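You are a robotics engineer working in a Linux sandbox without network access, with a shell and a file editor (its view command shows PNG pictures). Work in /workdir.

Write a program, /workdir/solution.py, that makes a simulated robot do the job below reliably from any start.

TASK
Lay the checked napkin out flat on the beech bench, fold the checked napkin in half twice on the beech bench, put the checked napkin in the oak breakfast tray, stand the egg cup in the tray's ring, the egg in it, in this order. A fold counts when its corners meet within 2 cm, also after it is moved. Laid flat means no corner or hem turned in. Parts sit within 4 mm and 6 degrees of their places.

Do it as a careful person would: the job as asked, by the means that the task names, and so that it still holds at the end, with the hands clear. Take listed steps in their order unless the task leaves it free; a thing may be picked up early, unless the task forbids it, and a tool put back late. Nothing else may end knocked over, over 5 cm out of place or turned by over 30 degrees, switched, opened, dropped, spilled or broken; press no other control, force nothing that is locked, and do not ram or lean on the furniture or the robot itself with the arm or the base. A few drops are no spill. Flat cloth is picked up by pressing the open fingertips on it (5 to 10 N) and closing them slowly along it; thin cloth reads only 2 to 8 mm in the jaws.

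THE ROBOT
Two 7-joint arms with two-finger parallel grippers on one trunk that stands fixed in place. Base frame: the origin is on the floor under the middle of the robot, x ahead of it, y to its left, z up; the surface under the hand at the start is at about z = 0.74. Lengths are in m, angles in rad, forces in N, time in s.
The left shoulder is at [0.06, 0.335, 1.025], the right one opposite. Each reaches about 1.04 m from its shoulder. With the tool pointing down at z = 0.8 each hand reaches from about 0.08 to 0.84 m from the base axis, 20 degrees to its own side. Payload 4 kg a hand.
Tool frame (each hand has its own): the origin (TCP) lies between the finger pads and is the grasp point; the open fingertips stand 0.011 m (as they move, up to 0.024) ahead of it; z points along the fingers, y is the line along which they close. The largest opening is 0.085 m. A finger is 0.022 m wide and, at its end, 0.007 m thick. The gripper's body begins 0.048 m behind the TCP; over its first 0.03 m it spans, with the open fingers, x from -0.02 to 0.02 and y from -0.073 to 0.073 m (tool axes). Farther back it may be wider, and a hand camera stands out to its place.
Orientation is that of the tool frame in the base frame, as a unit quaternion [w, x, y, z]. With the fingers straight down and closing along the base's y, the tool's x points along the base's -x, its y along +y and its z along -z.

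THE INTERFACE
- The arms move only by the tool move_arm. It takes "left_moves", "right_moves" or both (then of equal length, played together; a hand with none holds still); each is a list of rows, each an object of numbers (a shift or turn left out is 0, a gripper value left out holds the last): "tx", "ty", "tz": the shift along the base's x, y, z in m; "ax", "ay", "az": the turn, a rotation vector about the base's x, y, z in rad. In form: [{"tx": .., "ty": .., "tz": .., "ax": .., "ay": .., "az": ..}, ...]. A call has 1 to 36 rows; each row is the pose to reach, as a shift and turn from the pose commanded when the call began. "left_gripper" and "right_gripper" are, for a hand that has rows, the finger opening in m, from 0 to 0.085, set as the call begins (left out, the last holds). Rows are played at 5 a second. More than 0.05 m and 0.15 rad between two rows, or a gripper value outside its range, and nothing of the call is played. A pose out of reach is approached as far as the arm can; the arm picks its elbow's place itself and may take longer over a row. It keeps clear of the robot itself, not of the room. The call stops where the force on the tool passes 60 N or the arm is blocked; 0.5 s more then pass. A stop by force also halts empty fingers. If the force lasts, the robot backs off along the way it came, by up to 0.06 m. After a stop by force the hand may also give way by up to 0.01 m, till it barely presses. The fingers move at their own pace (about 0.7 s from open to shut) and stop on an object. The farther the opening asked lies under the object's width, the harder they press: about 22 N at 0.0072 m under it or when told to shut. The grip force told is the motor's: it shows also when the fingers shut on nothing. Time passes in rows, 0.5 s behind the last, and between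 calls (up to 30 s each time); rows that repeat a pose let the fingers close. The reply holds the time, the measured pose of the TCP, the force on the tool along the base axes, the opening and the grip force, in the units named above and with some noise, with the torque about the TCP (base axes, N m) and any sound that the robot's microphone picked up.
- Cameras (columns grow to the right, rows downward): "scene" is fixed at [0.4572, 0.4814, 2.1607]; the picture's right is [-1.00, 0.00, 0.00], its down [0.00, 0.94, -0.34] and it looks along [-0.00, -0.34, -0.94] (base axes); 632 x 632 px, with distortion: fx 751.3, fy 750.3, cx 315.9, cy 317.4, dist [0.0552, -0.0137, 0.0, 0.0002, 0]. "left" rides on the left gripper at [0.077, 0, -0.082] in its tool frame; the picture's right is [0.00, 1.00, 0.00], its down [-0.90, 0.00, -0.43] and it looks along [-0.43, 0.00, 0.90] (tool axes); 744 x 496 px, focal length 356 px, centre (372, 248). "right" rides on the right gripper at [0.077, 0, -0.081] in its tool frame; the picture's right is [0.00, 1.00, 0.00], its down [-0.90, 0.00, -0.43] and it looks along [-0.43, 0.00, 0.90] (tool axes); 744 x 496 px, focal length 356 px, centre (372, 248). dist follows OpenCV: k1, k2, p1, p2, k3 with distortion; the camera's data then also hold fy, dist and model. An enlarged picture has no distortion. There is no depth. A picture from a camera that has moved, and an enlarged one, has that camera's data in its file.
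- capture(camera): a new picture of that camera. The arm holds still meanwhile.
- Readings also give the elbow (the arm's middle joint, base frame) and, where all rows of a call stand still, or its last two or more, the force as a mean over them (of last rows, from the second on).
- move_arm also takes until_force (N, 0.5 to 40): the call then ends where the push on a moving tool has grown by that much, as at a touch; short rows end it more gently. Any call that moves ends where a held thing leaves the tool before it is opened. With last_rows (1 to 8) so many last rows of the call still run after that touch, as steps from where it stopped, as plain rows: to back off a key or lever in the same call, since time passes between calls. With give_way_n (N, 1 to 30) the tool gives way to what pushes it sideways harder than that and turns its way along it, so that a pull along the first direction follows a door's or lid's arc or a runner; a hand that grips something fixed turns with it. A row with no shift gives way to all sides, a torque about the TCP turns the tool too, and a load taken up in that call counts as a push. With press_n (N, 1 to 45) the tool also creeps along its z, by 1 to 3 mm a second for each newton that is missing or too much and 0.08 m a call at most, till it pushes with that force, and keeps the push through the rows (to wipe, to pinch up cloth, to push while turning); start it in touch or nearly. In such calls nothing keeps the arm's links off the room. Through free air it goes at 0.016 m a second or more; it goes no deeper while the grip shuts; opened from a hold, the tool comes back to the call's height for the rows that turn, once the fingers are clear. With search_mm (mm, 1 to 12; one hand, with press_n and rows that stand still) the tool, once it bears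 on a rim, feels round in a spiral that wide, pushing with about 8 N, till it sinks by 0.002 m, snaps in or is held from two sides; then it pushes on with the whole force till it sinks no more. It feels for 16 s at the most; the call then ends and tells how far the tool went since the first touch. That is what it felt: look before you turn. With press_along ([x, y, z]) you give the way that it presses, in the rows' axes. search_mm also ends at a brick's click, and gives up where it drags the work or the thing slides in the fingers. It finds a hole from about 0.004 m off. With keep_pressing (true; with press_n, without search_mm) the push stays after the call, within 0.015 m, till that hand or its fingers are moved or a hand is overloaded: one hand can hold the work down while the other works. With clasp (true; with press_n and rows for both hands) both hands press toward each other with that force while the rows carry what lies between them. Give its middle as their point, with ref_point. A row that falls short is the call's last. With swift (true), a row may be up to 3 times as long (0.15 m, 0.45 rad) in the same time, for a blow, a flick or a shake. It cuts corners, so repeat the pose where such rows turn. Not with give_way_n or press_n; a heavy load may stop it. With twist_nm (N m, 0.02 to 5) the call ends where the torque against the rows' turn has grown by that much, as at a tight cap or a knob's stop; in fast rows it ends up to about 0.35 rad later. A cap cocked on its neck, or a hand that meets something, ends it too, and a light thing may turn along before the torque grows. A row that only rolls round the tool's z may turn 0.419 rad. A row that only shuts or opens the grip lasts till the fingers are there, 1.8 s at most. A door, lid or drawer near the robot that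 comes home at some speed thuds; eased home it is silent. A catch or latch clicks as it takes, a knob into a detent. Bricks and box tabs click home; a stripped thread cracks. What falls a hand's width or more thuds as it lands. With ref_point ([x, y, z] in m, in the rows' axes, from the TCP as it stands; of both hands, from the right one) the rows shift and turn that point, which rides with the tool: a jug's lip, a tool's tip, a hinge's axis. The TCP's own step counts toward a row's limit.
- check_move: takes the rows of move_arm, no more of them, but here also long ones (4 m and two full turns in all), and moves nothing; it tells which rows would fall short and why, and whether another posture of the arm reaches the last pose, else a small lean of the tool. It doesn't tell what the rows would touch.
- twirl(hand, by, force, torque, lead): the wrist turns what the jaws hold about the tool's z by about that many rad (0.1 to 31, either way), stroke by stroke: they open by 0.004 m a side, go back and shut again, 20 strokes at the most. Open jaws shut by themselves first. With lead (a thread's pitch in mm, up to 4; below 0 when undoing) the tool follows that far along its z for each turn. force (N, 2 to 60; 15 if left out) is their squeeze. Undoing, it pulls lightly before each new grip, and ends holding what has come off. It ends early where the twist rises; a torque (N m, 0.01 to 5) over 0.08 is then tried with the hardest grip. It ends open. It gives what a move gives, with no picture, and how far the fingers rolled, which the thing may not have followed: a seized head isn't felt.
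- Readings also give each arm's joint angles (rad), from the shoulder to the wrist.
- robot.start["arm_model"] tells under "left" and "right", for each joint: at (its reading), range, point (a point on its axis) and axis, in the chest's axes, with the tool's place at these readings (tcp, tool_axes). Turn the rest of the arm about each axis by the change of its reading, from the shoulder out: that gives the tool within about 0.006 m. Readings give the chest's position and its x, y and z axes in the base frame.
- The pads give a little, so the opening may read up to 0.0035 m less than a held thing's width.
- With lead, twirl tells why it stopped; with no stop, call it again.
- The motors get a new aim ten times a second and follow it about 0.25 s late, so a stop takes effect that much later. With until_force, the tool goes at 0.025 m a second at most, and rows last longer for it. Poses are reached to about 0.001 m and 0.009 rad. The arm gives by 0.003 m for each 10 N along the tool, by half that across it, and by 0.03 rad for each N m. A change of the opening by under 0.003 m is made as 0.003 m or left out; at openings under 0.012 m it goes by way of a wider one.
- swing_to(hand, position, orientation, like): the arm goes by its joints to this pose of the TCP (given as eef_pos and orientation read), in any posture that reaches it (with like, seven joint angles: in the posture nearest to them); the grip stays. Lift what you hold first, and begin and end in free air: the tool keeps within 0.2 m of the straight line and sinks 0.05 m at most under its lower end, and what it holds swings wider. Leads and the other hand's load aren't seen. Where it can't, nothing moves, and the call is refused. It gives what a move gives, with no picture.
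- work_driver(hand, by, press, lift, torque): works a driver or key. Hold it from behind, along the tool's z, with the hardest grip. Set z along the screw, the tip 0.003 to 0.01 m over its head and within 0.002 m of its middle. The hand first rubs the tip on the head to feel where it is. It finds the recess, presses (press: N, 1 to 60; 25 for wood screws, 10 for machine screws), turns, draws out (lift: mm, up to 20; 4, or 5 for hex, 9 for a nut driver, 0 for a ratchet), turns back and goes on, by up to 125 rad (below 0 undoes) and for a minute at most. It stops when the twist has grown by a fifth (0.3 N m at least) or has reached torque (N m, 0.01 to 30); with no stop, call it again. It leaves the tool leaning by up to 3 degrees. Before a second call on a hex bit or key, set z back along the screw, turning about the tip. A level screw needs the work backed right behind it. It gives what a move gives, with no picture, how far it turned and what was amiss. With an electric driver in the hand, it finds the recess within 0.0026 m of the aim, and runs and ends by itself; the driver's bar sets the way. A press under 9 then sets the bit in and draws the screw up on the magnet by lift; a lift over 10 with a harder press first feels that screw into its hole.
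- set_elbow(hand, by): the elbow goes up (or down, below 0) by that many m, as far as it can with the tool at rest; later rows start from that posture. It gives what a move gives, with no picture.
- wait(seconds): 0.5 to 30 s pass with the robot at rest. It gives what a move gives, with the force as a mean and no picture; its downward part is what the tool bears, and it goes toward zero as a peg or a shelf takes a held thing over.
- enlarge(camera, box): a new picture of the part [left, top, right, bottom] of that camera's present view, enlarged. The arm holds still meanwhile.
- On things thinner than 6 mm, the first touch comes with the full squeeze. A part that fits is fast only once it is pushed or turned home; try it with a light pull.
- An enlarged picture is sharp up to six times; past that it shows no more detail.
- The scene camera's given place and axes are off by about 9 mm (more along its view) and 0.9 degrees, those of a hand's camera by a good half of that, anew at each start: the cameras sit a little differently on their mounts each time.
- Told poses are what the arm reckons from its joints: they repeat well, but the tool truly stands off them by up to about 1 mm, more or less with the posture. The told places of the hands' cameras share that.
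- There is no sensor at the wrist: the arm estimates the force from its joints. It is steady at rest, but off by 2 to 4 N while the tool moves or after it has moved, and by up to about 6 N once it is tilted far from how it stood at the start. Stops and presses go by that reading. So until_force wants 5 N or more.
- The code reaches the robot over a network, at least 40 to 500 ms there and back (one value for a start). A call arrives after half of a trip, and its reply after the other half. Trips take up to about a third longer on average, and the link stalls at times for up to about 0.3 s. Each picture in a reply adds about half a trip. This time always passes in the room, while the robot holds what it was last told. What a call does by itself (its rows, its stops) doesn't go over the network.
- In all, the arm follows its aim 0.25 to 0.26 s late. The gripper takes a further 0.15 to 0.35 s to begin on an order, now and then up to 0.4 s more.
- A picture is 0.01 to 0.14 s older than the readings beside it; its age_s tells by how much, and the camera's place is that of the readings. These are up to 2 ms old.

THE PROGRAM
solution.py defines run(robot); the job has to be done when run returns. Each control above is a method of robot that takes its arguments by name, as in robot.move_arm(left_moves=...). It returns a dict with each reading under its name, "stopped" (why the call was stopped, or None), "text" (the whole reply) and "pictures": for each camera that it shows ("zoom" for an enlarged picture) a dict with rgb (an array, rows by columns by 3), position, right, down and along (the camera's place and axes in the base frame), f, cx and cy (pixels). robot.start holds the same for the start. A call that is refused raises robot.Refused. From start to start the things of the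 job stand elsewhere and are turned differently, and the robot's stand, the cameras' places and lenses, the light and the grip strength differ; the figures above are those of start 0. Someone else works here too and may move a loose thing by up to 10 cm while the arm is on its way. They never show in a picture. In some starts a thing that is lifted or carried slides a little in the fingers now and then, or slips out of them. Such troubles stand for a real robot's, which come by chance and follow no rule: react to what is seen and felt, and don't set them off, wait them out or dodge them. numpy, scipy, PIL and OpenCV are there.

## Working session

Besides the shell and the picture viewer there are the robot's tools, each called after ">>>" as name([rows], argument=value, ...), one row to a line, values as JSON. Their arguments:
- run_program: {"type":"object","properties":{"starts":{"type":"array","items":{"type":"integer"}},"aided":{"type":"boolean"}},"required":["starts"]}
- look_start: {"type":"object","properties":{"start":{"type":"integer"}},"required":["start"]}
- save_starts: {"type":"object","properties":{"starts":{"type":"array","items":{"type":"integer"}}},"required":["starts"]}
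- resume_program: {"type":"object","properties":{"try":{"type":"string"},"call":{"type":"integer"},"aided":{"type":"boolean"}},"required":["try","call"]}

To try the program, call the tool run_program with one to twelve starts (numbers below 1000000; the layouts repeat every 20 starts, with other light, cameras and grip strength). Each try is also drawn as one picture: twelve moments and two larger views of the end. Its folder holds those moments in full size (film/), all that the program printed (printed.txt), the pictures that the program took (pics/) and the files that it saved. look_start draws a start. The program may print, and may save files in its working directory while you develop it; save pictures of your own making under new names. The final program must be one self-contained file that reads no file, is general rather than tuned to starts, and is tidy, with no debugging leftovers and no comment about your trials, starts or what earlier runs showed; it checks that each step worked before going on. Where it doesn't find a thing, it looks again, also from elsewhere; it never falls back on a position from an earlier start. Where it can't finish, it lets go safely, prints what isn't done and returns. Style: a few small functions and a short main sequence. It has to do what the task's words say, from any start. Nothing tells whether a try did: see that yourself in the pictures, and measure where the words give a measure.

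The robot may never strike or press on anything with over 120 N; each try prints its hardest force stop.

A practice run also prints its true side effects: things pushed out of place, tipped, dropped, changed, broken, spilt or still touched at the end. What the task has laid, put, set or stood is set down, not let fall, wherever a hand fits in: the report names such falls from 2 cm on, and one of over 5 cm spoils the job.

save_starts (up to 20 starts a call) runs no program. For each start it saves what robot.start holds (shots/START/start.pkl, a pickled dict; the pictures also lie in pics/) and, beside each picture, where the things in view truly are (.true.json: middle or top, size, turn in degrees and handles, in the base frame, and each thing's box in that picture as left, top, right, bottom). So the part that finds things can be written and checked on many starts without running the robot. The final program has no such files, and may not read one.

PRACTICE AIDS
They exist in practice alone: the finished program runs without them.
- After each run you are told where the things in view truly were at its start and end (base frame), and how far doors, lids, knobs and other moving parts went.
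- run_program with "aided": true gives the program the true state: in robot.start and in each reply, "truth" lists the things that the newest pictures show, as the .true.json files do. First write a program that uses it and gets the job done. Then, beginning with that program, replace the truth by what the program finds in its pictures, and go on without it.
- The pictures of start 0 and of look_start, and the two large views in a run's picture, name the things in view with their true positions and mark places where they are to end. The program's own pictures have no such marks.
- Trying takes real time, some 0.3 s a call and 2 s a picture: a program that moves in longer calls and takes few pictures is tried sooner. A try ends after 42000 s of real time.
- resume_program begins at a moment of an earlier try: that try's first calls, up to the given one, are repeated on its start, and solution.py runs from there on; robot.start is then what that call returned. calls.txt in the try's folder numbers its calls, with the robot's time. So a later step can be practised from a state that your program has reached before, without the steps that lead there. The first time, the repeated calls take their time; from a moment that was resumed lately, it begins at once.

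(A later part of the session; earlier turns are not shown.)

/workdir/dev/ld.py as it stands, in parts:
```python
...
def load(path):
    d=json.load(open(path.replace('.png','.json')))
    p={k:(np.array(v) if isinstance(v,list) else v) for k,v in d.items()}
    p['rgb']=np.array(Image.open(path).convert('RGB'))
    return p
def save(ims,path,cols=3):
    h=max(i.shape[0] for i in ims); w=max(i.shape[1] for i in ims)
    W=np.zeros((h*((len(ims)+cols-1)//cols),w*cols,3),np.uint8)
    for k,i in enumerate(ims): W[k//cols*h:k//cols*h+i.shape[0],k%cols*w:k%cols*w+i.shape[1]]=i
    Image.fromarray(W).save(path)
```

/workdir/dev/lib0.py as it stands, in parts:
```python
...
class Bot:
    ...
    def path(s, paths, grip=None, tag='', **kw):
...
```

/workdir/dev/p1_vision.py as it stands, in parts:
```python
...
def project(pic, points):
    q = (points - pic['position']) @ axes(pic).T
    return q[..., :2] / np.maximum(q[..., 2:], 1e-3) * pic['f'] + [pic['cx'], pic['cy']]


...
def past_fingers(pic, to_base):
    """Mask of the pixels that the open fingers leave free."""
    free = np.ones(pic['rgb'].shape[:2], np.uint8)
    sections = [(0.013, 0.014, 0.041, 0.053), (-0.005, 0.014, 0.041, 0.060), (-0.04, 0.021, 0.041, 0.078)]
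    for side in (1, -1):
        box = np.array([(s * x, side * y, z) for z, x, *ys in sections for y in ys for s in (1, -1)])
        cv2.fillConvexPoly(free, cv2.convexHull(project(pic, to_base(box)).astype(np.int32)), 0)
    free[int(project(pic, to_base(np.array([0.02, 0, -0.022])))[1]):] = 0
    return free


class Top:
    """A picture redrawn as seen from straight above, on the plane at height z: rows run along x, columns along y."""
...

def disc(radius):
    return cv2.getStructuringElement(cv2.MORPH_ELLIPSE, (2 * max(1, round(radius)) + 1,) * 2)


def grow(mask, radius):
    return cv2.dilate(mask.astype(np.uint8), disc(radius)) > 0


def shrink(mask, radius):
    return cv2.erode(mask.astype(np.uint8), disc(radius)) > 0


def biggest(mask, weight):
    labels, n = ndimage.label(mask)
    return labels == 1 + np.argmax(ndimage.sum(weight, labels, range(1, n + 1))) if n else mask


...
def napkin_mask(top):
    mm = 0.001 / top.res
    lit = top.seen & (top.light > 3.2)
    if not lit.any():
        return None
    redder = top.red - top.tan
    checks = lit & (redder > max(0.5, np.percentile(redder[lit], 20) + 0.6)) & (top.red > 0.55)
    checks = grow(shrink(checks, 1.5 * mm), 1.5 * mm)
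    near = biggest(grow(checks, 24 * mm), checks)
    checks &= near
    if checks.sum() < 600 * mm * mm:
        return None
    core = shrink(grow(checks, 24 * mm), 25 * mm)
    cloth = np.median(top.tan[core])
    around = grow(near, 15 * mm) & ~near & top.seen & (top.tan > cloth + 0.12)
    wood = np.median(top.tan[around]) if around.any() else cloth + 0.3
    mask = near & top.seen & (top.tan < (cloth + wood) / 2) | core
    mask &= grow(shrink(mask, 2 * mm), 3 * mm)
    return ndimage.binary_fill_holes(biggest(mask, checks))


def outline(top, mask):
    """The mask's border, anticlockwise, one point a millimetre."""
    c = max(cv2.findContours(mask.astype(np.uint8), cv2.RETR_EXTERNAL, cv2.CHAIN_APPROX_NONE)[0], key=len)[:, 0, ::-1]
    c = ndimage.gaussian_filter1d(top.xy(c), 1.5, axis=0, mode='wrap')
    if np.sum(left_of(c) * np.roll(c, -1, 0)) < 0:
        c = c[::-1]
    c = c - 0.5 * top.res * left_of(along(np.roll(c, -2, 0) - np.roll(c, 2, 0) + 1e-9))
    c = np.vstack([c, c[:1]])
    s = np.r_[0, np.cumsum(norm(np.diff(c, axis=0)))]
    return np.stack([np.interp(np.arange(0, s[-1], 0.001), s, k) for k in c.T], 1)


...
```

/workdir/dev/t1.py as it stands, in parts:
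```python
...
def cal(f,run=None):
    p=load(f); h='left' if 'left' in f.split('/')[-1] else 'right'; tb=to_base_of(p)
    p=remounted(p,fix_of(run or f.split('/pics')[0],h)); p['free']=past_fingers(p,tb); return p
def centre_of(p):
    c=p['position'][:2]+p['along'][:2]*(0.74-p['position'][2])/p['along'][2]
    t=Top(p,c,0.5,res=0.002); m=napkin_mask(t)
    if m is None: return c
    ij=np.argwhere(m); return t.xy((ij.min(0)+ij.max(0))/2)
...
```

```bash
cd /workdir; cat dev/t1.py; cat dev/lib1.py; cat dev/act1.py; cat dev/e5.py
```

```text
import sys; sys.path.insert(0,'/workdir/dev')
from p1_vision import *; from ld import *
import pickle, os
def to_base_of(pic):
    A=axes(pic); ty=A[0]; tx=-0.9026*A[1]-0.4305*A[2]; tz=np.cross(tx,ty)
    T=np.array([tx,ty,tz]); o=pic['position']-np.array([0.077,0,-0.0815])@T
    return lambda p: o+p@T
FIX={}
def fix_of(run,h):
    if (run,h) not in FIX:
        p=load(f'{run}/pics/000_{h}.png'); FIX[run,h]=mount_error(p,to_base_of(p))
    return FIX[run,h]
def cal(f,run=None):
    p=load(f); h='left' if 'left' in f.split('/')[-1] else 'right'; tb=to_base_of(p)
    p=remounted(p,fix_of(run or f.split('/pics')[0],h)); p['free']=past_fingers(p,tb); return p
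def centre_of(p):
    c=p['position'][:2]+p['along'][:2]*(0.74-p['position'][2])/p['along'][2]
    t=Top(p,c,0.5,res=0.002); m=napkin_mask(t)
    if m is None: return c
    ij=np.argwhere(m); return t.xy((ij.min(0)+ij.max(0))/2)
def draw(c,label,size=380):
    t=c.top; im=(t.rgb*(0.45+0.55*t.seen[...,None])).astype(np.uint8); P=lambda xy: tuple(((xy-t.origin)/t.res)[::-1].round().astype(int).tolist())
    im=np.ascontiguousarray(im); cv2.polylines(im,[np.array([P(e) for e in c.edge])],True,(0,255,255),1)
    for a,b in c.hems(): cv2.line(im,P(a.xy),P(b.xy),(0,0,255),1)
    im=np.ascontiguousarray(im[::-1,::-1]); n=len(im); k=size/n; im=cv2.resize(im,(size,size),interpolation=cv2.INTER_AREA); Q=lambda xy: tuple(int(k*(n-1-v)) for v in P(xy))
    for k_ in c.tips: cv2.circle(im,Q(k_.xy),4,(0,255,0) if k_.match>0.62 else (255,0,255),1); cv2.putText(im,f'{k_.match:.2f}',Q(k_.xy),0,0.4,(255,255,255),1)
    for a,b in c.hems(): cv2.putText(im,f'h{c.hem_match(a,b):.2f} {norm(a.xy-b.xy)*1000:.0f}',Q((a.xy+b.xy)/2+[0,0.04]),0,0.4,(255,255,0),1)
    cv2.putText(im,label,(3,12),0,0.42,(255,255,0),1); return im
if __name__=='__main__':
    ims=[]
    for f in sys.argv[3:]:
        p=cal(f); c=see_napkin(p,centre_of(p),float(sys.argv[2]))
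        if c: ims.append(draw(c,f.replace('/pics','')[5:-4]))
    save(ims,'/tmp/a.png',int(sys.argv[1]))
import time, pickle
from scipy.spatial.transform import Rotation as Rot
HANDS = ('left', 'right')
SIDE = {'left': 1, 'right': -1}

def tool(heading, lean=0.0, toward=0.0):
    return Rot.from_rotvec(lean * np.array([np.sin(toward), -np.cos(toward), 0])) * Rot.from_euler('z', heading) * Rot.from_quat([1, 0, 0, 0])
def unit(a): return np.array([np.cos(a), np.sin(a)])
def ang(v): return np.arctan2(v[1], v[0])
def wrap(a, mid=0.0): return mid + (a - mid + np.pi) % (2 * np.pi) - np.pi

class Bot:
    """pose = [x, y, z, heading, lean_x, lean_y]"""
    def __init__(s, robot):
        s.log = open('log.txt', 'w'); s.r = robot; s.last = robot.start; s.n = 0; s.t0 = time.time(); s.truth = robot.start.get('truth')
        s.cmd = {h: s.measured(h) for h in HANDS}
    def pos(s, h): return np.array(s.last[h + '_eef_pos'])
    def rot(s, h):
        w, x, y, z = s.last[h + '_orientation']; return Rot.from_quat([x, y, z, w])
    def measured(s, h):
        z = s.rot(h).apply([0, 0, 1]); lean = np.arccos(np.clip(-z[2], -1, 1)); toward = ang(z)
        heading = ang((tool(0, lean, toward) * tool(0).inv()).inv().apply(s.rot(h).apply([1, 0, 0])))
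        arm = ang(s.pos(h) - 0.31 * z - s.last[h + '_elbow'])
        heading = wrap(heading, arm - SIDE[h] * s.last[h + '_joint angles'][6])
        return np.r_[s.pos(h), heading, lean * unit(toward)]
    @staticmethod
    def R(p): return tool(p[3], np.hypot(p[4], p[5]), ang(p[4:6]))
    def note(s, r, tag=''):
        if 'left_eef_pos' in r: s.last = r
        if r.get('truth'): s.truth = r['truth']
        s.n += 1
        extra = [l for l in r['text'].split('\n') if not l.startswith(('left_', 'right_', 'chest', 'time_s', 'left joints', 'right joints', 'stopped in'))]
        s.log.write(f"[{s.n}] {tag} t={r.get('time_s')} real={time.time()-s.t0:.0f} {(r.get('stopped') or '')[:70]} " + ' | '.join(f"{h[0]} {r[h+'_eef_pos']} F{r[h+'_contact_force']} M{r[h+'_moment']} o{r[h+'_opening']} g{r[h+'_grip_force']} q7 {r[h+'_joint angles'][6]}" for h in HANDS if h+'_eef_pos' in r) + str(extra if 'left_eef_pos' in r and extra else '') + '\n'); s.log.flush()
        if 'left_eef_pos' in r and extra: print(s.n, tag, extra)
        return r
    def thing(s, name):
        return [t for t in s.truth if t['name'] == name][-1]
    def play(s, paths, grip=None, tag='', **kw):
        n = len(next(iter(paths.values())))
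        for i in range(0, n, 36):
            a = dict(kw)
            for h, P in paths.items():
                p0 = s.cmd[h]; R0 = s.R(p0).inv()
                a[h + '_moves'] = [dict(zip(('tx','ty','tz','ax','ay','az'), map(float, (*(p[:3] - p0[:3]), *(s.R(p) * R0).as_rotvec())))) for p in P[i:i + 36]]
                if grip is not None: a[h + '_gripper'] = float(grip[h] if isinstance(grip, dict) else grip)
            r = s.note(s.r.move_arm(**a), tag)
            for h, P in paths.items():
                end = P[i:i + 36][-1]
                if r['stopped'] or 'press_n' in kw or np.linalg.norm(s.pos(h) - end[:3]) > 0.005:
                    s.cmd[h] = s.measured(h)
                    if 'press_n' in kw: s.cmd[h][2] -= 0.0003 * kw['press_n']
                else: s.cmd[h] = end.copy()
            if r['stopped']: break
        return r
    def go(s, step=0.045, grip=None, tag='', hold=0, kw={}, **goals):
        """goals: hand -> pose or list of poses (waypoints)"""
        W = {h: np.vstack([s.cmd[h], np.atleast_2d(np.array(g, float))]) for h, g in goals.items()}
        paths = {h: [] for h in W}
        for k in range(1, len(next(iter(W.values())))):
            n = max([1] + [int(np.ceil(max(np.linalg.norm(w[k, :3] - w[k - 1, :3]) / step, (abs(w[k, 3] - w[k - 1, 3]) + np.linalg.norm(w[k, 4:] - w[k - 1, 4:])) / 0.145))) for w in W.values()])
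            for h, w in W.items(): paths[h] += [w[k - 1] + (w[k] - w[k - 1]) * j / n for j in range(1, n + 1)]
        for h in paths: paths[h] += [paths[h][-1]] * hold
        return s.play(paths, grip, tag, **kw)
    def still(s, hands, n=1, grip=None, tag='', **kw):
        return s.play({h: [s.cmd[h]] * n for h in hands}, grip, tag, **kw)
    def cap(s, cam):
        r = s.r.capture(camera=cam); s.note(r, 'cap ' + cam); return r['pictures'][cam]
    def nap(s):
        t = s.thing('checked napkin'); print('   NAPKIN', t['own_corners'], t['lies_open'], t['top_z']); return t
    def home(s, h, p):
        x, y, z, w = s.R(np.array(p)).as_quat()
        q7 = -SIDE[h] * (p[3] + SIDE[h] * 0.3)
        s.note(s.r.swing_to(hand=h, position=list(map(float, p[:3])), orientation=[w, x, y, z], like=[-0.15, 0.3, -0.5, 1.55, 0.15, 1.33, float(q7)]), 'swing')
        s.cmd[h] = s.measured(h)

def P(xy, z, heading, lean=(0, 0)): return np.array([xy[0], xy[1], z, heading, *lean], float)

def corner_dir(o, c):
    i = np.argmin(np.linalg.norm(o - c[:2], axis=1))
    a, b = o[(i + 20) % len(o)] - o[i], o[i - 20] - o[i]
    d = a / np.linalg.norm(a) + b / np.linalg.norm(b)
    return -d / np.linalg.norm(d)
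def fit_heading(h, p, psi):
    mid = ang(np.array(p[:2]) - [0.06, SIDE[h] * 0.335]) - SIDE[h] * 0.3
    return wrap(psi, mid)

def pinch(b, spots, op=0.04, press=8, z0=0.768, steps=3):
    b.go(**{h: [P(p, 0.83, p[3], p[4:]), P(p, z0, p[3], p[4:])] for h, p in spots.items()}, grip=op)
    b.still(spots, 4, press_n=press, tag='press')
    for k in range(steps): r = b.still(spots, 1, grip=op * (steps - 1 - k) / steps, press_n=press, tag='shut')
    print('pinch', op, {h: (r[h + '_opening'], r[h + '_grip_force']) for h in spots})

def up(b, hands, dz, **kw):
    return b.go(**{h: b.cmd[h] + [0, 0, dz, 0, 0, 0] for h in hands}, **kw)

def release(b, hands, op=0.045, press=True):
    if press:
        b.still(hands, 3, press_n=4, tag='press')
        b.still(hands, 2, grip=op, press_n=4, tag='open')
    else: b.still(hands, 2, grip=op)
    up(b, hands, 0.06)

def corners(b, cam=None):
    if cam: b.cap(cam)
    return np.array(b.thing('checked napkin')['own_corners'])
def show(b, tag):
    t = b.thing('checked napkin'); print(tag, (np.array(t['own_corners']) * 1000).round().astype(int).tolist(), t['lies_open'], t['top_z'])
def via(*ps): return {h: [p[h] for p in ps] for h in ps[0]}
def nrm(v): return v / np.linalg.norm(v)
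def perp(v): return np.array([-v[1], v[0]])
def hem_spots(cl, cr, inward, hands=HANDS, side=0.02, inset=0.005):
    e = nrm(cl[:2] - cr[:2]); n = perp(e) * np.sign(perp(e) @ inward)
    a, c = cl[:2] - side * e + inset * n, cr[:2] + side * e + inset * n
    return {hands[0]: P(a, 0, fit_heading(hands[0], a, ang(e))), hands[1]: P(c, 0, fit_heading(hands[1], c, ang(-e)))}, n

def hem_spots(cl, cr, inward, hands=HANDS, side=0.02, inset=0.005):
    e = nrm(cl[:2] - cr[:2]); n = perp(e) * np.sign(perp(e) @ inward)
    a, c = cl[:2] - side * e + inset * n, cr[:2] + side * e + inset * n
    return {hands[0]: P(a, 0, fit_heading(hands[0], a, ang(e))), hands[1]: P(c, 0, fit_heading(hands[1], c, ang(-e)))}, n

def lay_flat(b, span, yc, hl, hr, off, press):
    def pair(x, z, lean=0.0):
        return dict(left=P((x, yc + span / 2 + off), z, hl, (lean, 0)), right=P((x, yc - span / 2 + off), z, hr, (lean, 0)))
    p0 = {h: b.cmd[h].copy() for h in HANDS}
    mid = (p0['left'] + p0['right']) / 2; a0 = ang(p0['left'][:2] - p0['right'][:2])
    way = []
    goal = pair(0.70, 1.13, 0.6)
    for f in (0.0, 0.33, 0.66, 1.0):
        c = mid + ((goal['left'] + goal['right']) / 2 - mid) * f; c[2] = 0.85 + 0.28 * min(1, 1.3 * f)
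        v = unit(a0 + (np.pi / 2 - a0) * f) * span / 2
        way.append({h: P(c[:2] + SIDE[h] * v, c[2], p0[h][3] + (goal[h][3] - p0[h][3]) * f, c[4:]) for h in HANDS})
    b.go(**via(*way), step=0.04, hold=3, tag='lift', grip=0.0)
    b.cap('scene'); show(b, 'curtain')
    b.go(**via(pair(0.66, 1.09, 0.55), pair(0.40, 0.81, 0.1), pair(0.355, 0.78), pair(0.35, 0.768)), step=0.03, tag='lay')
    release(b, HANDS, press=press)
    b.go(left=P((0.45, 0.45), 1.05, 1.0), right=P((0.58, min(yc, 0.05)), 1.17, 0, (0.25, 0)), grip=0.085)
    b.cap('right'); show(b, 'flat')

def fold(b, spots, dest, peak, lean, z_end):
    hands = list(spots)
    start = {h: b.cmd[h].copy() for h in hands}
    way = []
    for f, z in ((0.03, 0.02), (0.25, 0.65 * peak), (0.42, peak), (0.58, peak), (0.8, 0.55 * peak), (0.97, 0.02), (1.0, z_end)):
        w = {}
        for h in hands:
            d = dest[h] - start[h][:2]
            w[h] = P(start[h][:2] + f * d, 0.765 + z, start[h][3], start[h][4:] - nrm(d) * lean * max(0, 2 * f - 1))
            w[h][:2] += nrm(d) * 0.024 * np.sin(lean * max(0, 2 * f - 1))
        way.append(w)
    b.go(**via(*way), step=0.025, tag='fold', grip=0.0, hold=1)
    b.cap(hands[0]); b.cap(hands[1]); show(b, 'held')
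    b.still(hands, 2, grip=0.055)
    up(b, hands, 0.08, step=0.02)

def run(robot):
    b = Bot(robot); k = which(b)
    t = b.thing('checked napkin'); bx, by, _ = b.thing('beech bench')['top']; xn = bx - 0.395
    pic = robot.start['pictures']['right']
    for op, inset in ((0.045, 0.037), (0.06, 0.045), (0.075, 0.055)):
        t = b.thing('checked napkin'); c = corners(b)[3]
        top = Top(pic, t['centre'], 0.22)
        d = corner_dir(outline(top, napkin_mask(top)), c); psi = ang(d) % (2 * np.pi)
        p = c[:2] - inset * d
        if b.cmd['right'][3] < 0: b.home('right', P(p, 0.95, psi))
        b.go(right=P(p, 0.88, psi), left=P((0.45, 0.45), 1.1, -np.pi/2), grip={'right': op, 'left': 0.085})
        pinch(b, {'right': P(p, 0, psi)}, op, press=9)
        up(b, ['right'], 0.08, grip=0.0)
        if corners(b, 'right')[3, 2] > 0.785: break
        b.go(right=P(p + 0.04 * unit(psi), 0.98, psi), grip=0.085); pic = b.cap('right')
    yh = min(by - 0.05, 0.1); h2 = -np.pi / 2
    b.go(right=[P(p, 0.95, psi - 0.5), P((bx - 0.15, yh), 1.26, h2, (0.4, 0.45))], left=[P((0.45, 0.45), 1.1, -np.pi/2), P((0.45, 0.45), 1.1, 1.3)], hold=2, tag='hang')
    b.go(right=[P((bx - 0.14, yh - 0.06), 1.19, h2, (0.3, 0.35)), P((bx - 0.06, yh - 0.5), 0.83, h2)], step=0.04, tag='lay')
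    b.go(left=P((bx - 0.12, yh - 0.06), 1.08, 1.3))
    pic = b.cap('left'); show(b, 'kite')
    C = corners(b)[1]
    top = Top(pic, C, 0.25); o = outline(top, napkin_mask(top))
    i = np.argmin(np.linalg.norm(o - C[:2], axis=1))
    q, e, s = max([(o[(i + s * 100) % len(o)], o[(i + s * 120) % len(o)] - o[(i + s * 80) % len(o)], s) for s in (1, -1)], key=lambda a: a[0][0])
    out = ang(e) - s * np.pi / 2
    q = q - 0.003 * unit(out)
    pinch(b, {'left': P(q, 0, fit_heading('left', q, ang(e * s) + np.pi if abs(wrap(ang(e * s) - 1.3)) > np.pi / 2 else ang(e * s)))}, 0.05)
    span = np.linalg.norm(b.pos('left') - b.pos('right')) - 0.005
    hl = b.cmd['left'][3]
    def pair(x, y, z, rot=0.0):
        v = unit(np.pi / 2 + rot) * span / 2
        return dict(left=P((x + v[0], y + v[1]), z, hl), right=P((x - v[0], y - v[1]), z, h2))
    mid = (b.pos('left') + b.pos('right')) / 2
    yc = by - 0.24
    b.go(**via(pair(mid[0], mid[1], 0.95), pair(xn + 0.07, yc, 1.12)), hold=2, step=0.04, tag='lift', grip=0.0)
    b.go(**via(pair(xn + 0.09, yc, 1.06), pair(xn + 0.36, yc, 0.80), pair(xn + 0.41, yc, 0.78)), step=0.03, tag='lay2')
    release(b, ['left'], press=False)
    b.go(left=P((xn + 0.25, yc + 0.1), 1.0, 0.5), grip=0.085)
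    K = corners(b, 'left'); show(b, 'triangle')
    D = K[0] if K[0, 0] < K[2, 0] else K[2]
    A = b.pos('right'); e = nrm(D[:2] - A[:2])
    S, n = hem_spots(D, A, np.array([0, 1.0])); S.pop('right')
    S['left'][3] = wrap(S['left'][3], 2.0) - np.pi
    pinch(b, S, 0.045)
    span = min(0.305, np.linalg.norm(b.pos('left') - b.pos('right'))); print('span', span)
    yc = by - 0.16
    lay_flat(b, span, yc, -np.pi / 2, -0.75 * np.pi, 0.01, k % 2 == 0)
    for _ in range(2):
        K = corners(b); c = K.mean(0); r = np.linalg.norm(K[:, :2] - c[:2], axis=1)
        sides = np.linalg.norm(K - np.roll(K, 1, 0), axis=1)
        if sides.min() > 0.347: break
        far = K[np.argsort(K[:, 0])[2:]]; far = far[np.argsort(-far[:, 1])]
        near = K[np.argsort(K[:, 0])[:2]]; near = near[np.argsort(-near[:, 1])]
        print('not flat', sides.round(3)); return
    K = corners(b)
    far = K[np.argsort(K[:, 0])[2:]]; far = far[np.argsort(-far[:, 1])]
    near = K[np.argsort(K[:, 0])[:2]]; near = near[np.argsort(-near[:, 1])]
    S, n = hem_spots(far[0], far[1], np.array([-1.0, 0]))
    pinch(b, S, 0.04)
    T, _ = hem_spots(near[0], near[1], np.array([1.0, 0]), inset=0.025)
    fold(b, S, {h: T[h][:2] for h in T}, 0.13, 0.5 if k % 4 < 2 else 0.0, 0.006)
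    b.go(left=P((0.45, 0.45), 1.05, 1.0), right=P((0.5, min(yc, 0.05)), 1.05, 0), grip=0.085)
    b.cap('right'); show(b, 'fold1')
```

```bash
cd /workdir; cat dev/e10.py; cat dev/e11.py; cat dev/ids.py; cat dev/m.py dev/tops.py dev/ld.py
```

```text
def grab(b, S, op, tag):
    pinch(b, S, op, press=9)
    up(b, list(S), 0.03, grip=0.0, step=0.015)
    for h in S: b.cap(h)
    print({h: b.last[h + '_opening'] for h in S}, end=' '); show(b, tag)

def pair(c, z, span, turn, heads, leans):
    e = unit(np.pi / 2 + turn)
    return {h: P(np.array(c) + SIDE[h] * e * span / 2, z, heads[h] + turn, Rot.from_euler('z', turn).apply([*leans[h], 0])[:2]) for h in HANDS}

def rel(b, tag):
    K = corners(b, 'left'); m = K.mean(0)
    print(tag, 'mean', (m * 1000).round().astype(int).tolist(), ((K - m) * 1000).round().astype(int).tolist(), [b.last[h + '_opening'] for h in HANDS])

VAR = {
 '45':      (0.0, 0.03, [(0.0, 0.94), (0.17, 0.79), (0.23, 0.78)]),
 'shallow': (0.0, 0.03, [(0.0, 0.94), (0.10, 0.905), (0.20, 0.85), (0.28, 0.78)]),
 'shal+p':  (0.5, 0.03, [(0.0, 0.94), (0.10, 0.905), (0.20, 0.85), (0.28, 0.78)]),
 'shal-p':  (-0.3, 0.03, [(0.0, 0.94), (0.10, 0.905), (0.20, 0.85), (0.28, 0.78)]),
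 'backf':   (0.0, 0.03, [(0.07, 0.94), (0.0, 0.915), (0.12, 0.905), (0.20, 0.85), (0.28, 0.78)]),
 'steep':   (0.0, 0.03, [(0.0, 0.94), (0.0, 0.88), (0.10, 0.79), (0.28, 0.78)]),
 'fast':    (0.3, 0.049, [(0.0, 0.94), (0.14, 0.90), (0.28, 0.78)]),
}
def variants(b, x0, y, span, heads, roll, names):
    def at(x, z, p): return pair((x0 + x - 0.024 * 0, y), z, span, 0, heads, {h: (-p, roll[h]) for h in HANDS})
    for i, name in enumerate(names):
        p, step, way = VAR[name]
        b.go(**via(at(0.12, 0.95, p), at(way[0][0], 0.97, p)), step=0.04, hold=4, grip=0.0, tag='over')
        if i in (0, 2): rel(b, '  hang')
        b.go(**via(*[at(x, z, p) for x, z in way]), step=step, tag='lay')
        rel(b, name)
    b.go(**via(at(0.285, 0.77, 0.4)), step=0.025, tag='lay')
    b.still(HANDS, 1, grip=0.04)
    up(b, HANDS, 0.05, step=0.025)

def run(robot):
    b = Bot(robot)
    K = corners(b, 'right'); show(b, 'flat'); xn = 0.19
    e = nrm((K[1] - K[2])[:2]); n = perp(e)
    S = {'left': P(K[0, :2] - 0.012 * e - 0.012 * n, 0.768, np.pi / 2), 'right': P(K[3, :2] + 0.012 * e - 0.012 * n, 0.768, -np.pi / 2)}
    b.go(**{h: [p + [0, 0, 0.06, 0, 0, 0], p] for h, p in S.items()}, grip=0.0)
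    b.still(HANDS, 3, press_n=4)
    b.go(left=P(K[1, :2] + 0.37 * n - 0.008 * e, b.cmd['left'][2], np.pi / 2), right=P(K[2, :2] + 0.37 * n + 0.008 * e, b.cmd['right'][2], -np.pi / 2), step=0.01, kw={'press_n': 4})
    up(b, HANDS, 0.08)
    b.cap('scene'); show(b, 'stretched'); K = corners(b)
    e = nrm((K[1] - K[2])[:2]); n = perp(e)
    S = {'left': P(K[1, :2] + 0.19 * n - 0.016 * e, 0, ang(e)), 'right': P(K[2, :2] + 0.19 * n + 0.016 * e, 0, ang(-e))}
    grab(b, S, 0.05, 'f1')
    span = np.linalg.norm(b.pos('left') - b.pos('right'))
    up(b, HANDS, 0.15)
    variants(b, 0.25, 0.03, span, {'left': np.pi / 2, 'right': -np.pi / 2}, {'left': 0, 'right': 0}, ['45', 'steep', 'shal+p', 'shal-p', 'backf', 'fast', 'shallow'])
    b.go(left=P((0.45, 0.45), 1.05, 0.0), right=P((0.5, 0.03), 1.02, 0), grip=0.085)
    b.cap('right'); show(b, 'fold1')
    K = corners(b); l, r = K[:2, :2].mean(0), K[2:, :2].mean(0); u = nrm(l - r); v = -perp(u); a = ang(v); m = (l + r) / 2
    S = {'right': P(m + 0.024 * v, 0, a, 0.2 * v), 'left': P(m + 0.168 * v, 0, a, -0.1 * v)}
    b.go(right=P(S['right'], 0.9, S['right'][3], S['right'][4:]))
    b.go(left=P(S['left'], 0.9, S['left'][3], S['left'][4:]))
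    grab(b, S, 0.055, 'f2')
    span = np.linalg.norm(b.pos('left') - b.pos('right')); c = (b.pos('left') + b.pos('right'))[:2] / 2
    heads = {'left': np.pi / 2, 'right': np.pi / 2}; roll = {'left': -0.1, 'right': 0.2}; leans = {h: (0, roll[h]) for h in HANDS}
    b.go(**via(*[pair(c, 0.96, span, t, heads, leans) for t in np.linspace(a - np.pi / 2, 0, 5)]), step=0.035)
    variants(b, 0.27, 0.05, span, heads, roll, ['45', 'steep', 'shal+p', 'shal-p', 'backf', 'fast', 'shallow'])
    b.go(right=P((0.4, -0.2), 1.0, 1.0), grip=0.085)
    b.go(left=P((0.47, 0.07), 0.95, 0.0), grip=0.085)
    pic = b.cap('left'); show(b, 'fold2')
import os
def slot():
    for k in range(50):
        try: os.mkdir(f'/workdir/dev/lock/{k}'); return k
        except FileExistsError: pass

def trial(b, ops, press, near, far, roll, unload=None, dy=0.0):
    K = corners(b); l, r = K[:2, :2].mean(0), K[2:, :2].mean(0); u = nrm(l - r); v = -perp(u); a = ang(v); m = (l + r) / 2 + dy * u
    S = {'right': P(m + near * v, 0, a + np.pi, roll[0] * v), 'left': P(m + (0.19 - far) * v, 0, a, -roll[1] * v)}
    b.go(right=P(S['right'], 0.9, S['right'][3], S['right'][4:]))
    b.go(left=P(S['left'], 0.9, S['left'][3], S['left'][4:]))
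    b.go(**{h: [P(p, 0.83, p[3], p[4:]), P(p, 0.768, p[3], p[4:])] for h, p in S.items()}, grip=ops[0] / 1000)
    def tell(tag):
        b.note(b.r.enlarge(camera='right', box=[262, 200, 482, 380])); D = corners(b) - K
        print(tag, (D[:, 1] * 1000).round().astype(int).tolist(), [(b.last[h + '_opening'], b.last[h + '_eef_pos'][2]) for h in HANDS])
    b.still(S, 4, press_n=press, tag='press')
    kw = dict(press_n=press)
    for op in ops[1:]:
        if op == unload: up(b, HANDS, 0.006); kw = {}
        b.still(S, 1, grip=op / 1000, tag='shut', **kw); tell(op)
    up(b, HANDS, 0.05, step=0.025); tell('up')
    up(b, HANDS, 0.15, step=0.035, hold=5); tell('hang'); K = corners(b); print(((K - K.mean(0)) * 1000).round().astype(int).tolist(), K.mean(0), [b.last[h + '_grip_force'] for h in HANDS])

def run(robot):
    b = Bot(robot); k = slot()
    b.cap('right')
    V = [([80, 55, 30, 15, 6], 8, 0.013, 0.013, (0.05, 0.05), None, -0.002),
         ([80, 55, 30, 15, 3.5], 8, 0.013, 0.013, (0.05, 0.05), None, -0.002),
         ([84, 55, 30, 15, 0], 8, 0.013, 0.013, (0.05, 0.05), 0, -0.001)][k]
    print(V); trial(b, *V)
def which(b):
    ys = [-0.2391,-0.2194,-0.2834,-0.241,-0.153,-0.2023,-0.1347,-0.1628,-0.2582,-0.4121,-0.2229,-0.4264,-0.3681,-0.3654,-0.2865,-0.2474,-0.2358,-0.2509,-0.3796,-0.1173]
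    return int(np.argmin(abs(np.array(ys) - b.pos('right')[1])))
import sys
from PIL import Image, ImageDraw
out=sys.argv[1]; cols=int(sys.argv[2]); sc=float(sys.argv[3]); fs=sys.argv[4:]
ims=[Image.open(f).convert('RGB') for f in fs]
w=max(i.width for i in ims); h=max(i.height for i in ims)
W=Image.new('RGB',(w*cols,h*((len(ims)+cols-1)//cols)))
for k,(i,f) in enumerate(zip(ims,fs)):
    ImageDraw.Draw(i).text((4,2),'/'.join(f.split('/')[-3:]).replace('/pics',''),fill=(255,255,0),font_size=int(14/sc))
    W.paste(i,((k%cols)*w,(k//cols)*h))
W.resize((int(W.width*sc),int(W.height*sc)),Image.LANCZOS).save(out)
import sys; sys.path.insert(0,'/workdir/dev')
from vis import *; from ld import *
out,cols,half,res=sys.argv[1],int(sys.argv[2]),float(sys.argv[3]),float(sys.argv[4])
ims=[]
for f in sys.argv[5:]:
    p=load(f); c=on_plane(p,[p['cx'],p['cy']],0.74)
    t=Top(p,c,0.5,res=0.002); m=napkin_mask(t)
    if m is not None: ij=np.argwhere(m); c=t.xy((ij.min(0)+ij.max(0))/2)
    t=Top(p,c,half,res=res); im=np.ascontiguousarray((t.rgb*t.seen[...,None])[::-1,::-1])
    cv2.putText(im,f.split('/')[-3]+'/'+f.split('/')[-1][:-4],(3,12),0,0.42,(255,255,0),1); ims.append(im)
save(ims,out,cols)
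import json, numpy as np, cv2, glob
from PIL import Image
def load(path):
    d=json.load(open(path.replace('.png','.json')))
    p={k:(np.array(v) if isinstance(v,list) else v) for k,v in d.items()}
    p['rgb']=np.array(Image.open(path).convert('RGB'))
    return p
def save(ims,path,cols=3):
    h=max(i.shape[0] for i in ims); w=max(i.shape[1] for i in ims)
    W=np.zeros((h*((len(ims)+cols-1)//cols),w*cols,3),np.uint8)
    for k,i in enumerate(ims): W[k//cols*h:k//cols*h+i.shape[0],k%cols*w:k%cols*w+i.shape[1]]=i
    Image.fromarray(W).save(path)
```

```bash
cd /workdir; ls runs/006_start1/pics runs/006_start3/pics runs/006_start19/pics; python3 - <<'E'
import json
d=json.load(open('shots/0/pics/000_scene.true.json'))
print(json.dumps(d,indent=0)[:6000].replace('\n',' '))
E
```

```text
runs/006_start1/pics:
000_left.json
000_left.png
000_right.json
000_right.png
000_scene.json
000_scene.png
010_right.json
010_right.png
016_left.json
016_left.png
032_left.json
032_left.png
041_scene.json
041_scene.png
048_right.json
048_right.png

runs/006_start19/pics:
000_left.json
000_left.png
000_right.json
000_right.png
000_scene.json
000_scene.png
010_right.json
010_right.png
016_left.json
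016_left.png
030_left.json
030_left.png
040_scene.json
040_scene.png
047_right.json
047_right.png

runs/006_start3/pics:
000_left.json
000_left.png
000_right.json
000_right.png
000_scene.json
000_scene.png
011_right.json
011_right.png
017_left.json
017_left.png
034_left.json
034_left.png
043_scene.json
043_scene.png
050_right.json
050_right.png
{ "time_s": 0.0, "things": [ { "name": "checked napkin", "centre": [ 0.657, -0.38, 0.758 ], "corners": [ [ 0.513, -0.317, 0.751 ], [ 0.672, -0.482, 0.754 ], [ 0.772, -0.373, 0.753 ], [ 0.566, -0.247, 0.741 ] ], "top_z": 0.796, "own_corners": [ [ 0.707, -0.352, 0.74 ], [ 0.75, -0.432, 0.742 ], [ 0.629, -0.442, 0.74 ], [ 0.566, -0.247, 0.741 ] ], "lies_open": 0.27, "box": [ 178, 119, 298, 222 ] }, { "name": "beech bench", "top": [ 0.685, 0.14, 0.74 ], "size": [ 1.33, 0.79 ], "yaw": -90.0 }, { "name": "oak breakfast tray", "top": [ 0.543, 0.32, 0.746 ], "size": [ 0.24, 0.244 ], "yaw": -90.0 }, { "name": "egg cup", "centre": [ 0.405, -0.385, 0.771 ], "size": [ 0.05, 0.05, 0.042 ], "yaw": 0.0, "tilt": 0, "foot_top_z": [ 0.75, 0.792 ], "box": [ 338, 142, 361, 171 ] }, { "name": "boiled egg", "centre": [ 0.405, -0.295, 0.777 ], "size": [ 0.043, 0.042, 0.055 ], "yaw": 0.0, "tilt": 0, "foot_top_z": [ 0.75, 0.805 ], "box": [ 339, 182, 360, 205 ] }, { "name": "egg board", "centre": [ 0.405, -0.34, 0.752 ], "size": [ 0.11, 0.2, 0.024 ], "yaw": 0.0, "tilt": 0, "foot_top_z": [ 0.74, 0.764 ], "box": [ 323, 141, 376, 225 ] }, { "name": "oak breakfast tray", "centre": [ 0.505, 0.32, 0.751 ], "size": [ 0.26, 0.34, 0.022 ], "yaw": -90.0, "tilt": 0, "foot_top_z": [ 0.74, 0.762 ], "box": [ 206, 422, 397, 569 ] } ] }
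```

View /workdir/start0/pics/000_scene.png

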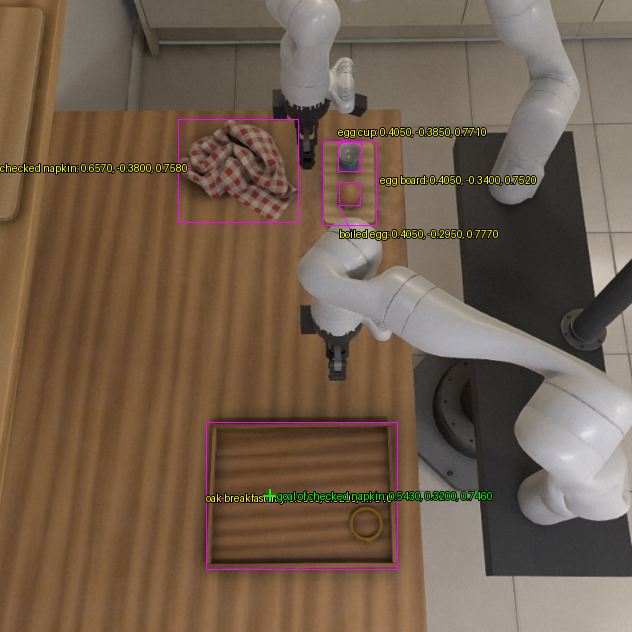

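```bash
cd /workdir; python3 dev/m.py /tmp/b.png 2 0.9 runs/006_start1/pics/048_right.png runs/006_start19/pics/047_right.png runs/006_start3/pics/050_right.png $(ls runs/006_start14/pics/*right.png | sed -n 3p); ls runs/006_start14/pics; cat runs/006_start1/pics/048_right.json
```

```text
000_left.json
000_left.png
000_right.json
000_right.png
000_scene.json
000_scene.png
010_right.json
010_right.png
016_left.json
016_left.png
033_left.json
033_left.png
042_scene.json
042_scene.png
050_right.json
050_right.png
{"position": [0.6328, 0.0499, 1.2652], "right": [0.0031, -1.0, -0.0023], "down": [-0.9821, -0.0035, 0.1885], "along": [-0.1885, 0.0016, -0.9821], "f": 355.8, "cx": 372.0, "cy": 248.0, "age_s": 0.047}
```

View /tmp/b.png

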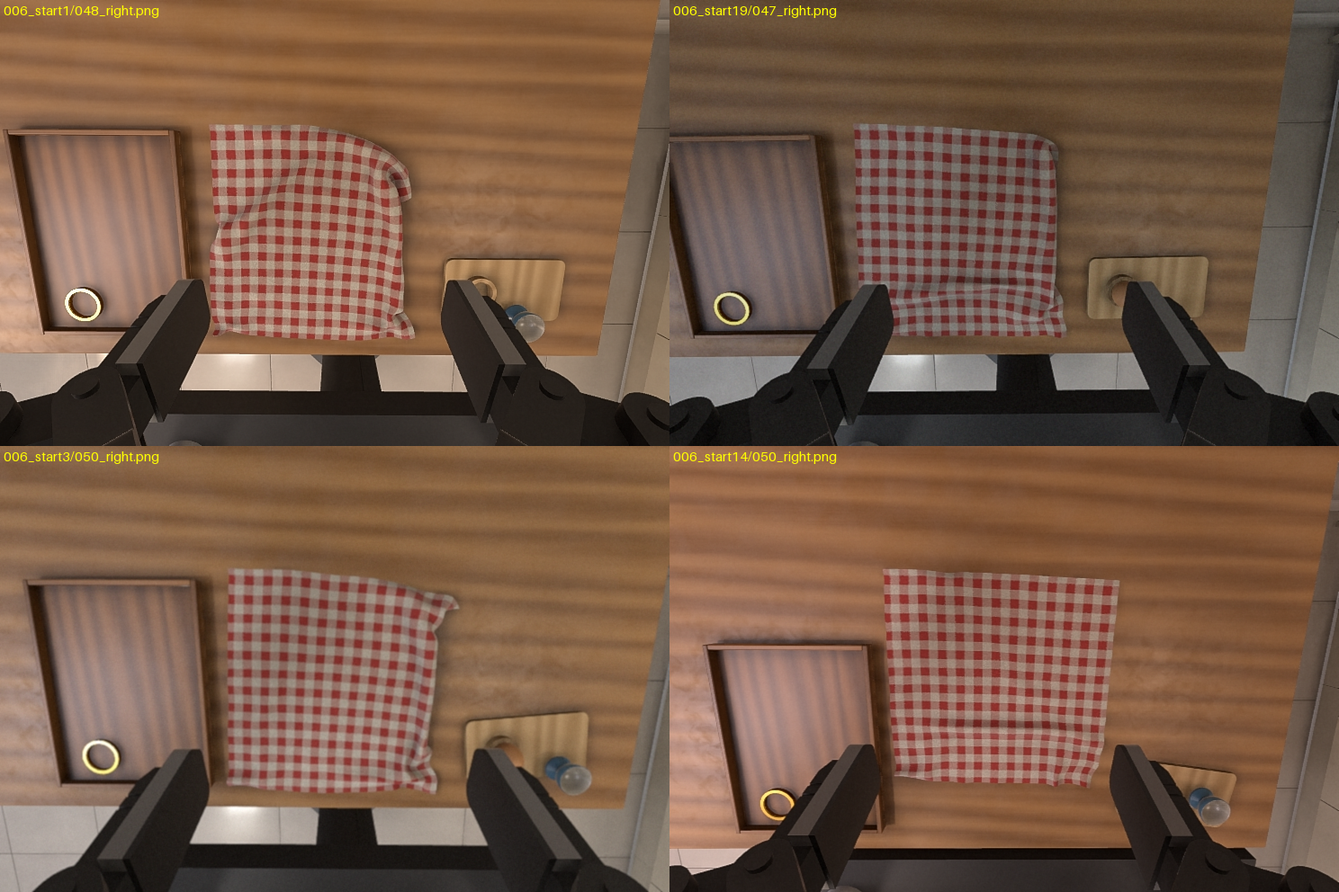

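```bash
cd /workdir; cat > /tmp/t.py <<'E'
import sys; sys.path.insert(0,'/workdir/dev')
from t1 import *
ims=[]
for f in ['runs/006_start1/pics/048_right.png','runs/006_start19/pics/047_right.png','runs/006_start3/pics/050_right.png']:
    p=cal(f); t=Top(p,centre_of(p),0.26)
    g=lambda a,lo,hi: np.repeat((np.clip((a-lo)/(hi-lo),0,1)*255).astype(np.uint8)[::-1,::-1,None],3,2)
    ims+= [np.ascontiguousarray(t.rgb[::-1,::-1]),g(t.tan,-0.1,0.7),g(t.red,0,1.2)]
save(ims,'/tmp/a.png',3)
E
python3 /tmp/t.py
```

```text
(no output)
```

View /tmp/a.png

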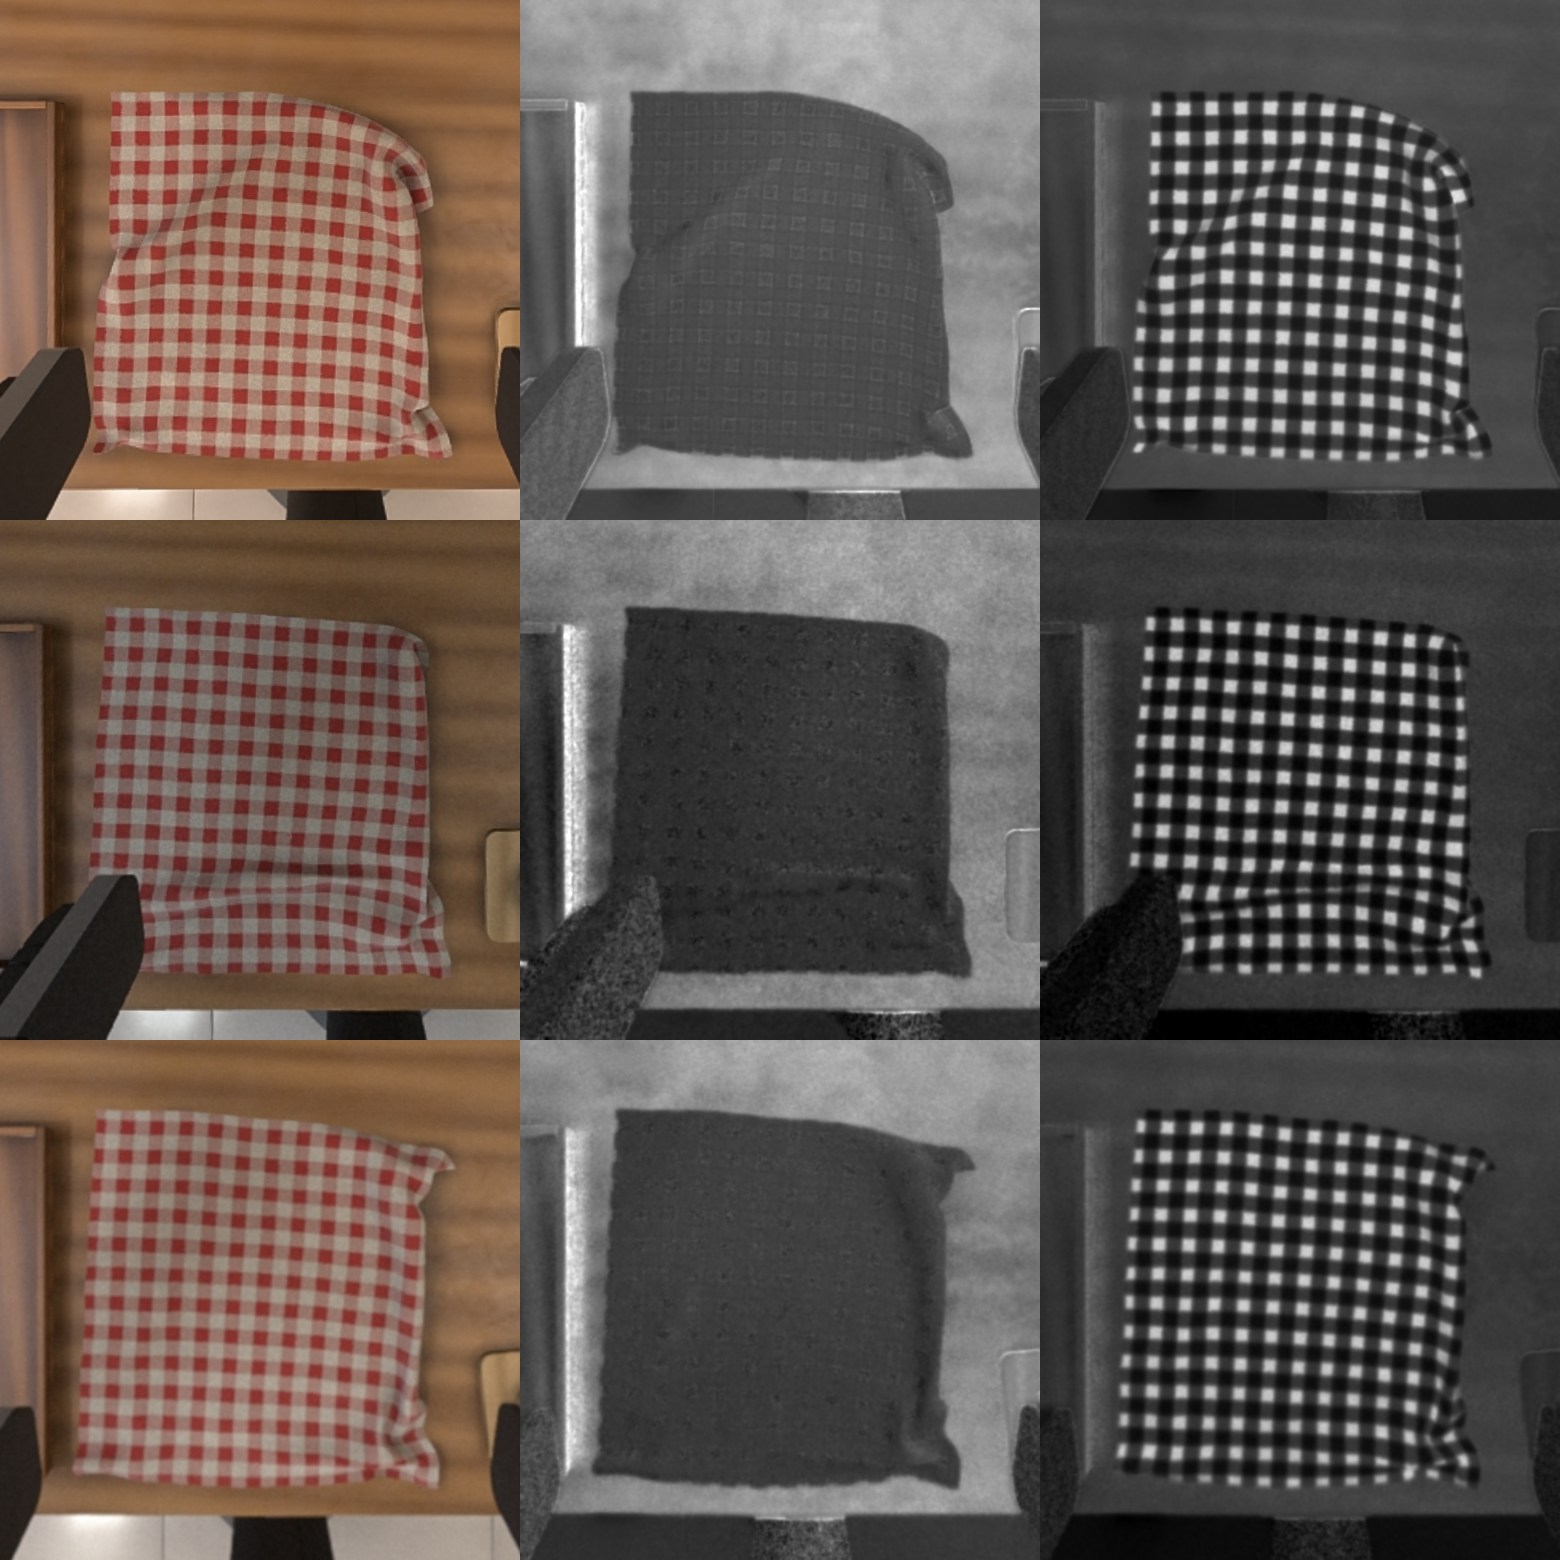

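```bash
cd /workdir; python3 - <<'E'
s=open('dev/p1_vision.py').read()
old=s[s.index("    mask = near & top.seen & (top.tan < (cloth + wood) / 2) | core"):s.index("def outline")]
new='''    sure = near & top.seen & (blur(top.tan, 1.5 * mm) < cloth + 0.25 * (wood - cloth)) | core
    sure = biggest(grow(shrink(sure, 2 * mm), 2 * mm), checks)
    rim = grow(sure, 8 * mm) & ~grow(sure, 3 * mm) & top.seen
    wood = (blur(np.minimum(top.tan, wood) * rim, 8 * mm) + 0.01 * wood) / (blur(rim, 8 * mm) + 0.01)
    mask = grow(sure, 6 * mm) & top.seen & (top.tan < (cloth + wood) / 2) | shrink(sure, 2 * mm)
    mask &= grow(shrink(mask, 2 * mm), 3 * mm)
    return ndimage.binary_fill_holes(biggest(mask, checks))


'''
s=s.replace(old,new)
s=s.replace('''def disc(radius):''','''def blur(image, sigma):
    return cv2.GaussianBlur(image.astype(np.float32), (0, 0), sigma)


def disc(radius):''')
s=s.replace("free[int(project(pic, to_base(np.array([0.02, 0, -0.022])))[1]):] = 0","free[int(project(pic, to_base(np.array([0.0, 0, -0.018])))[1]):] = 0")
s=s.replace("sections = [(0.013, 0.014, 0.041, 0.053), (-0.005, 0.014, 0.041, 0.060), (-0.04, 0.021, 0.041, 0.078)]","sections = [(0.0125, 0.0125, 0.0415, 0.052), (-0.005, 0.013, 0.0415, 0.059), (-0.04, 0.02, 0.0415, 0.078)]")
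open('dev/p1_vision.py','w').write(s)
E
python3 dev/t1.py 4 0.27 runs/006_start1/pics/048_right.png runs/006_start19/pics/047_right.png runs/006_start3/pics/050_right.png runs/006_start14/pics/050_right.png runs/006_start{1,3,19,14}/pics/03?_left.png runs/006_start{0,2,9,17}/pics/03?_left.png
```

```text
(no output)
```

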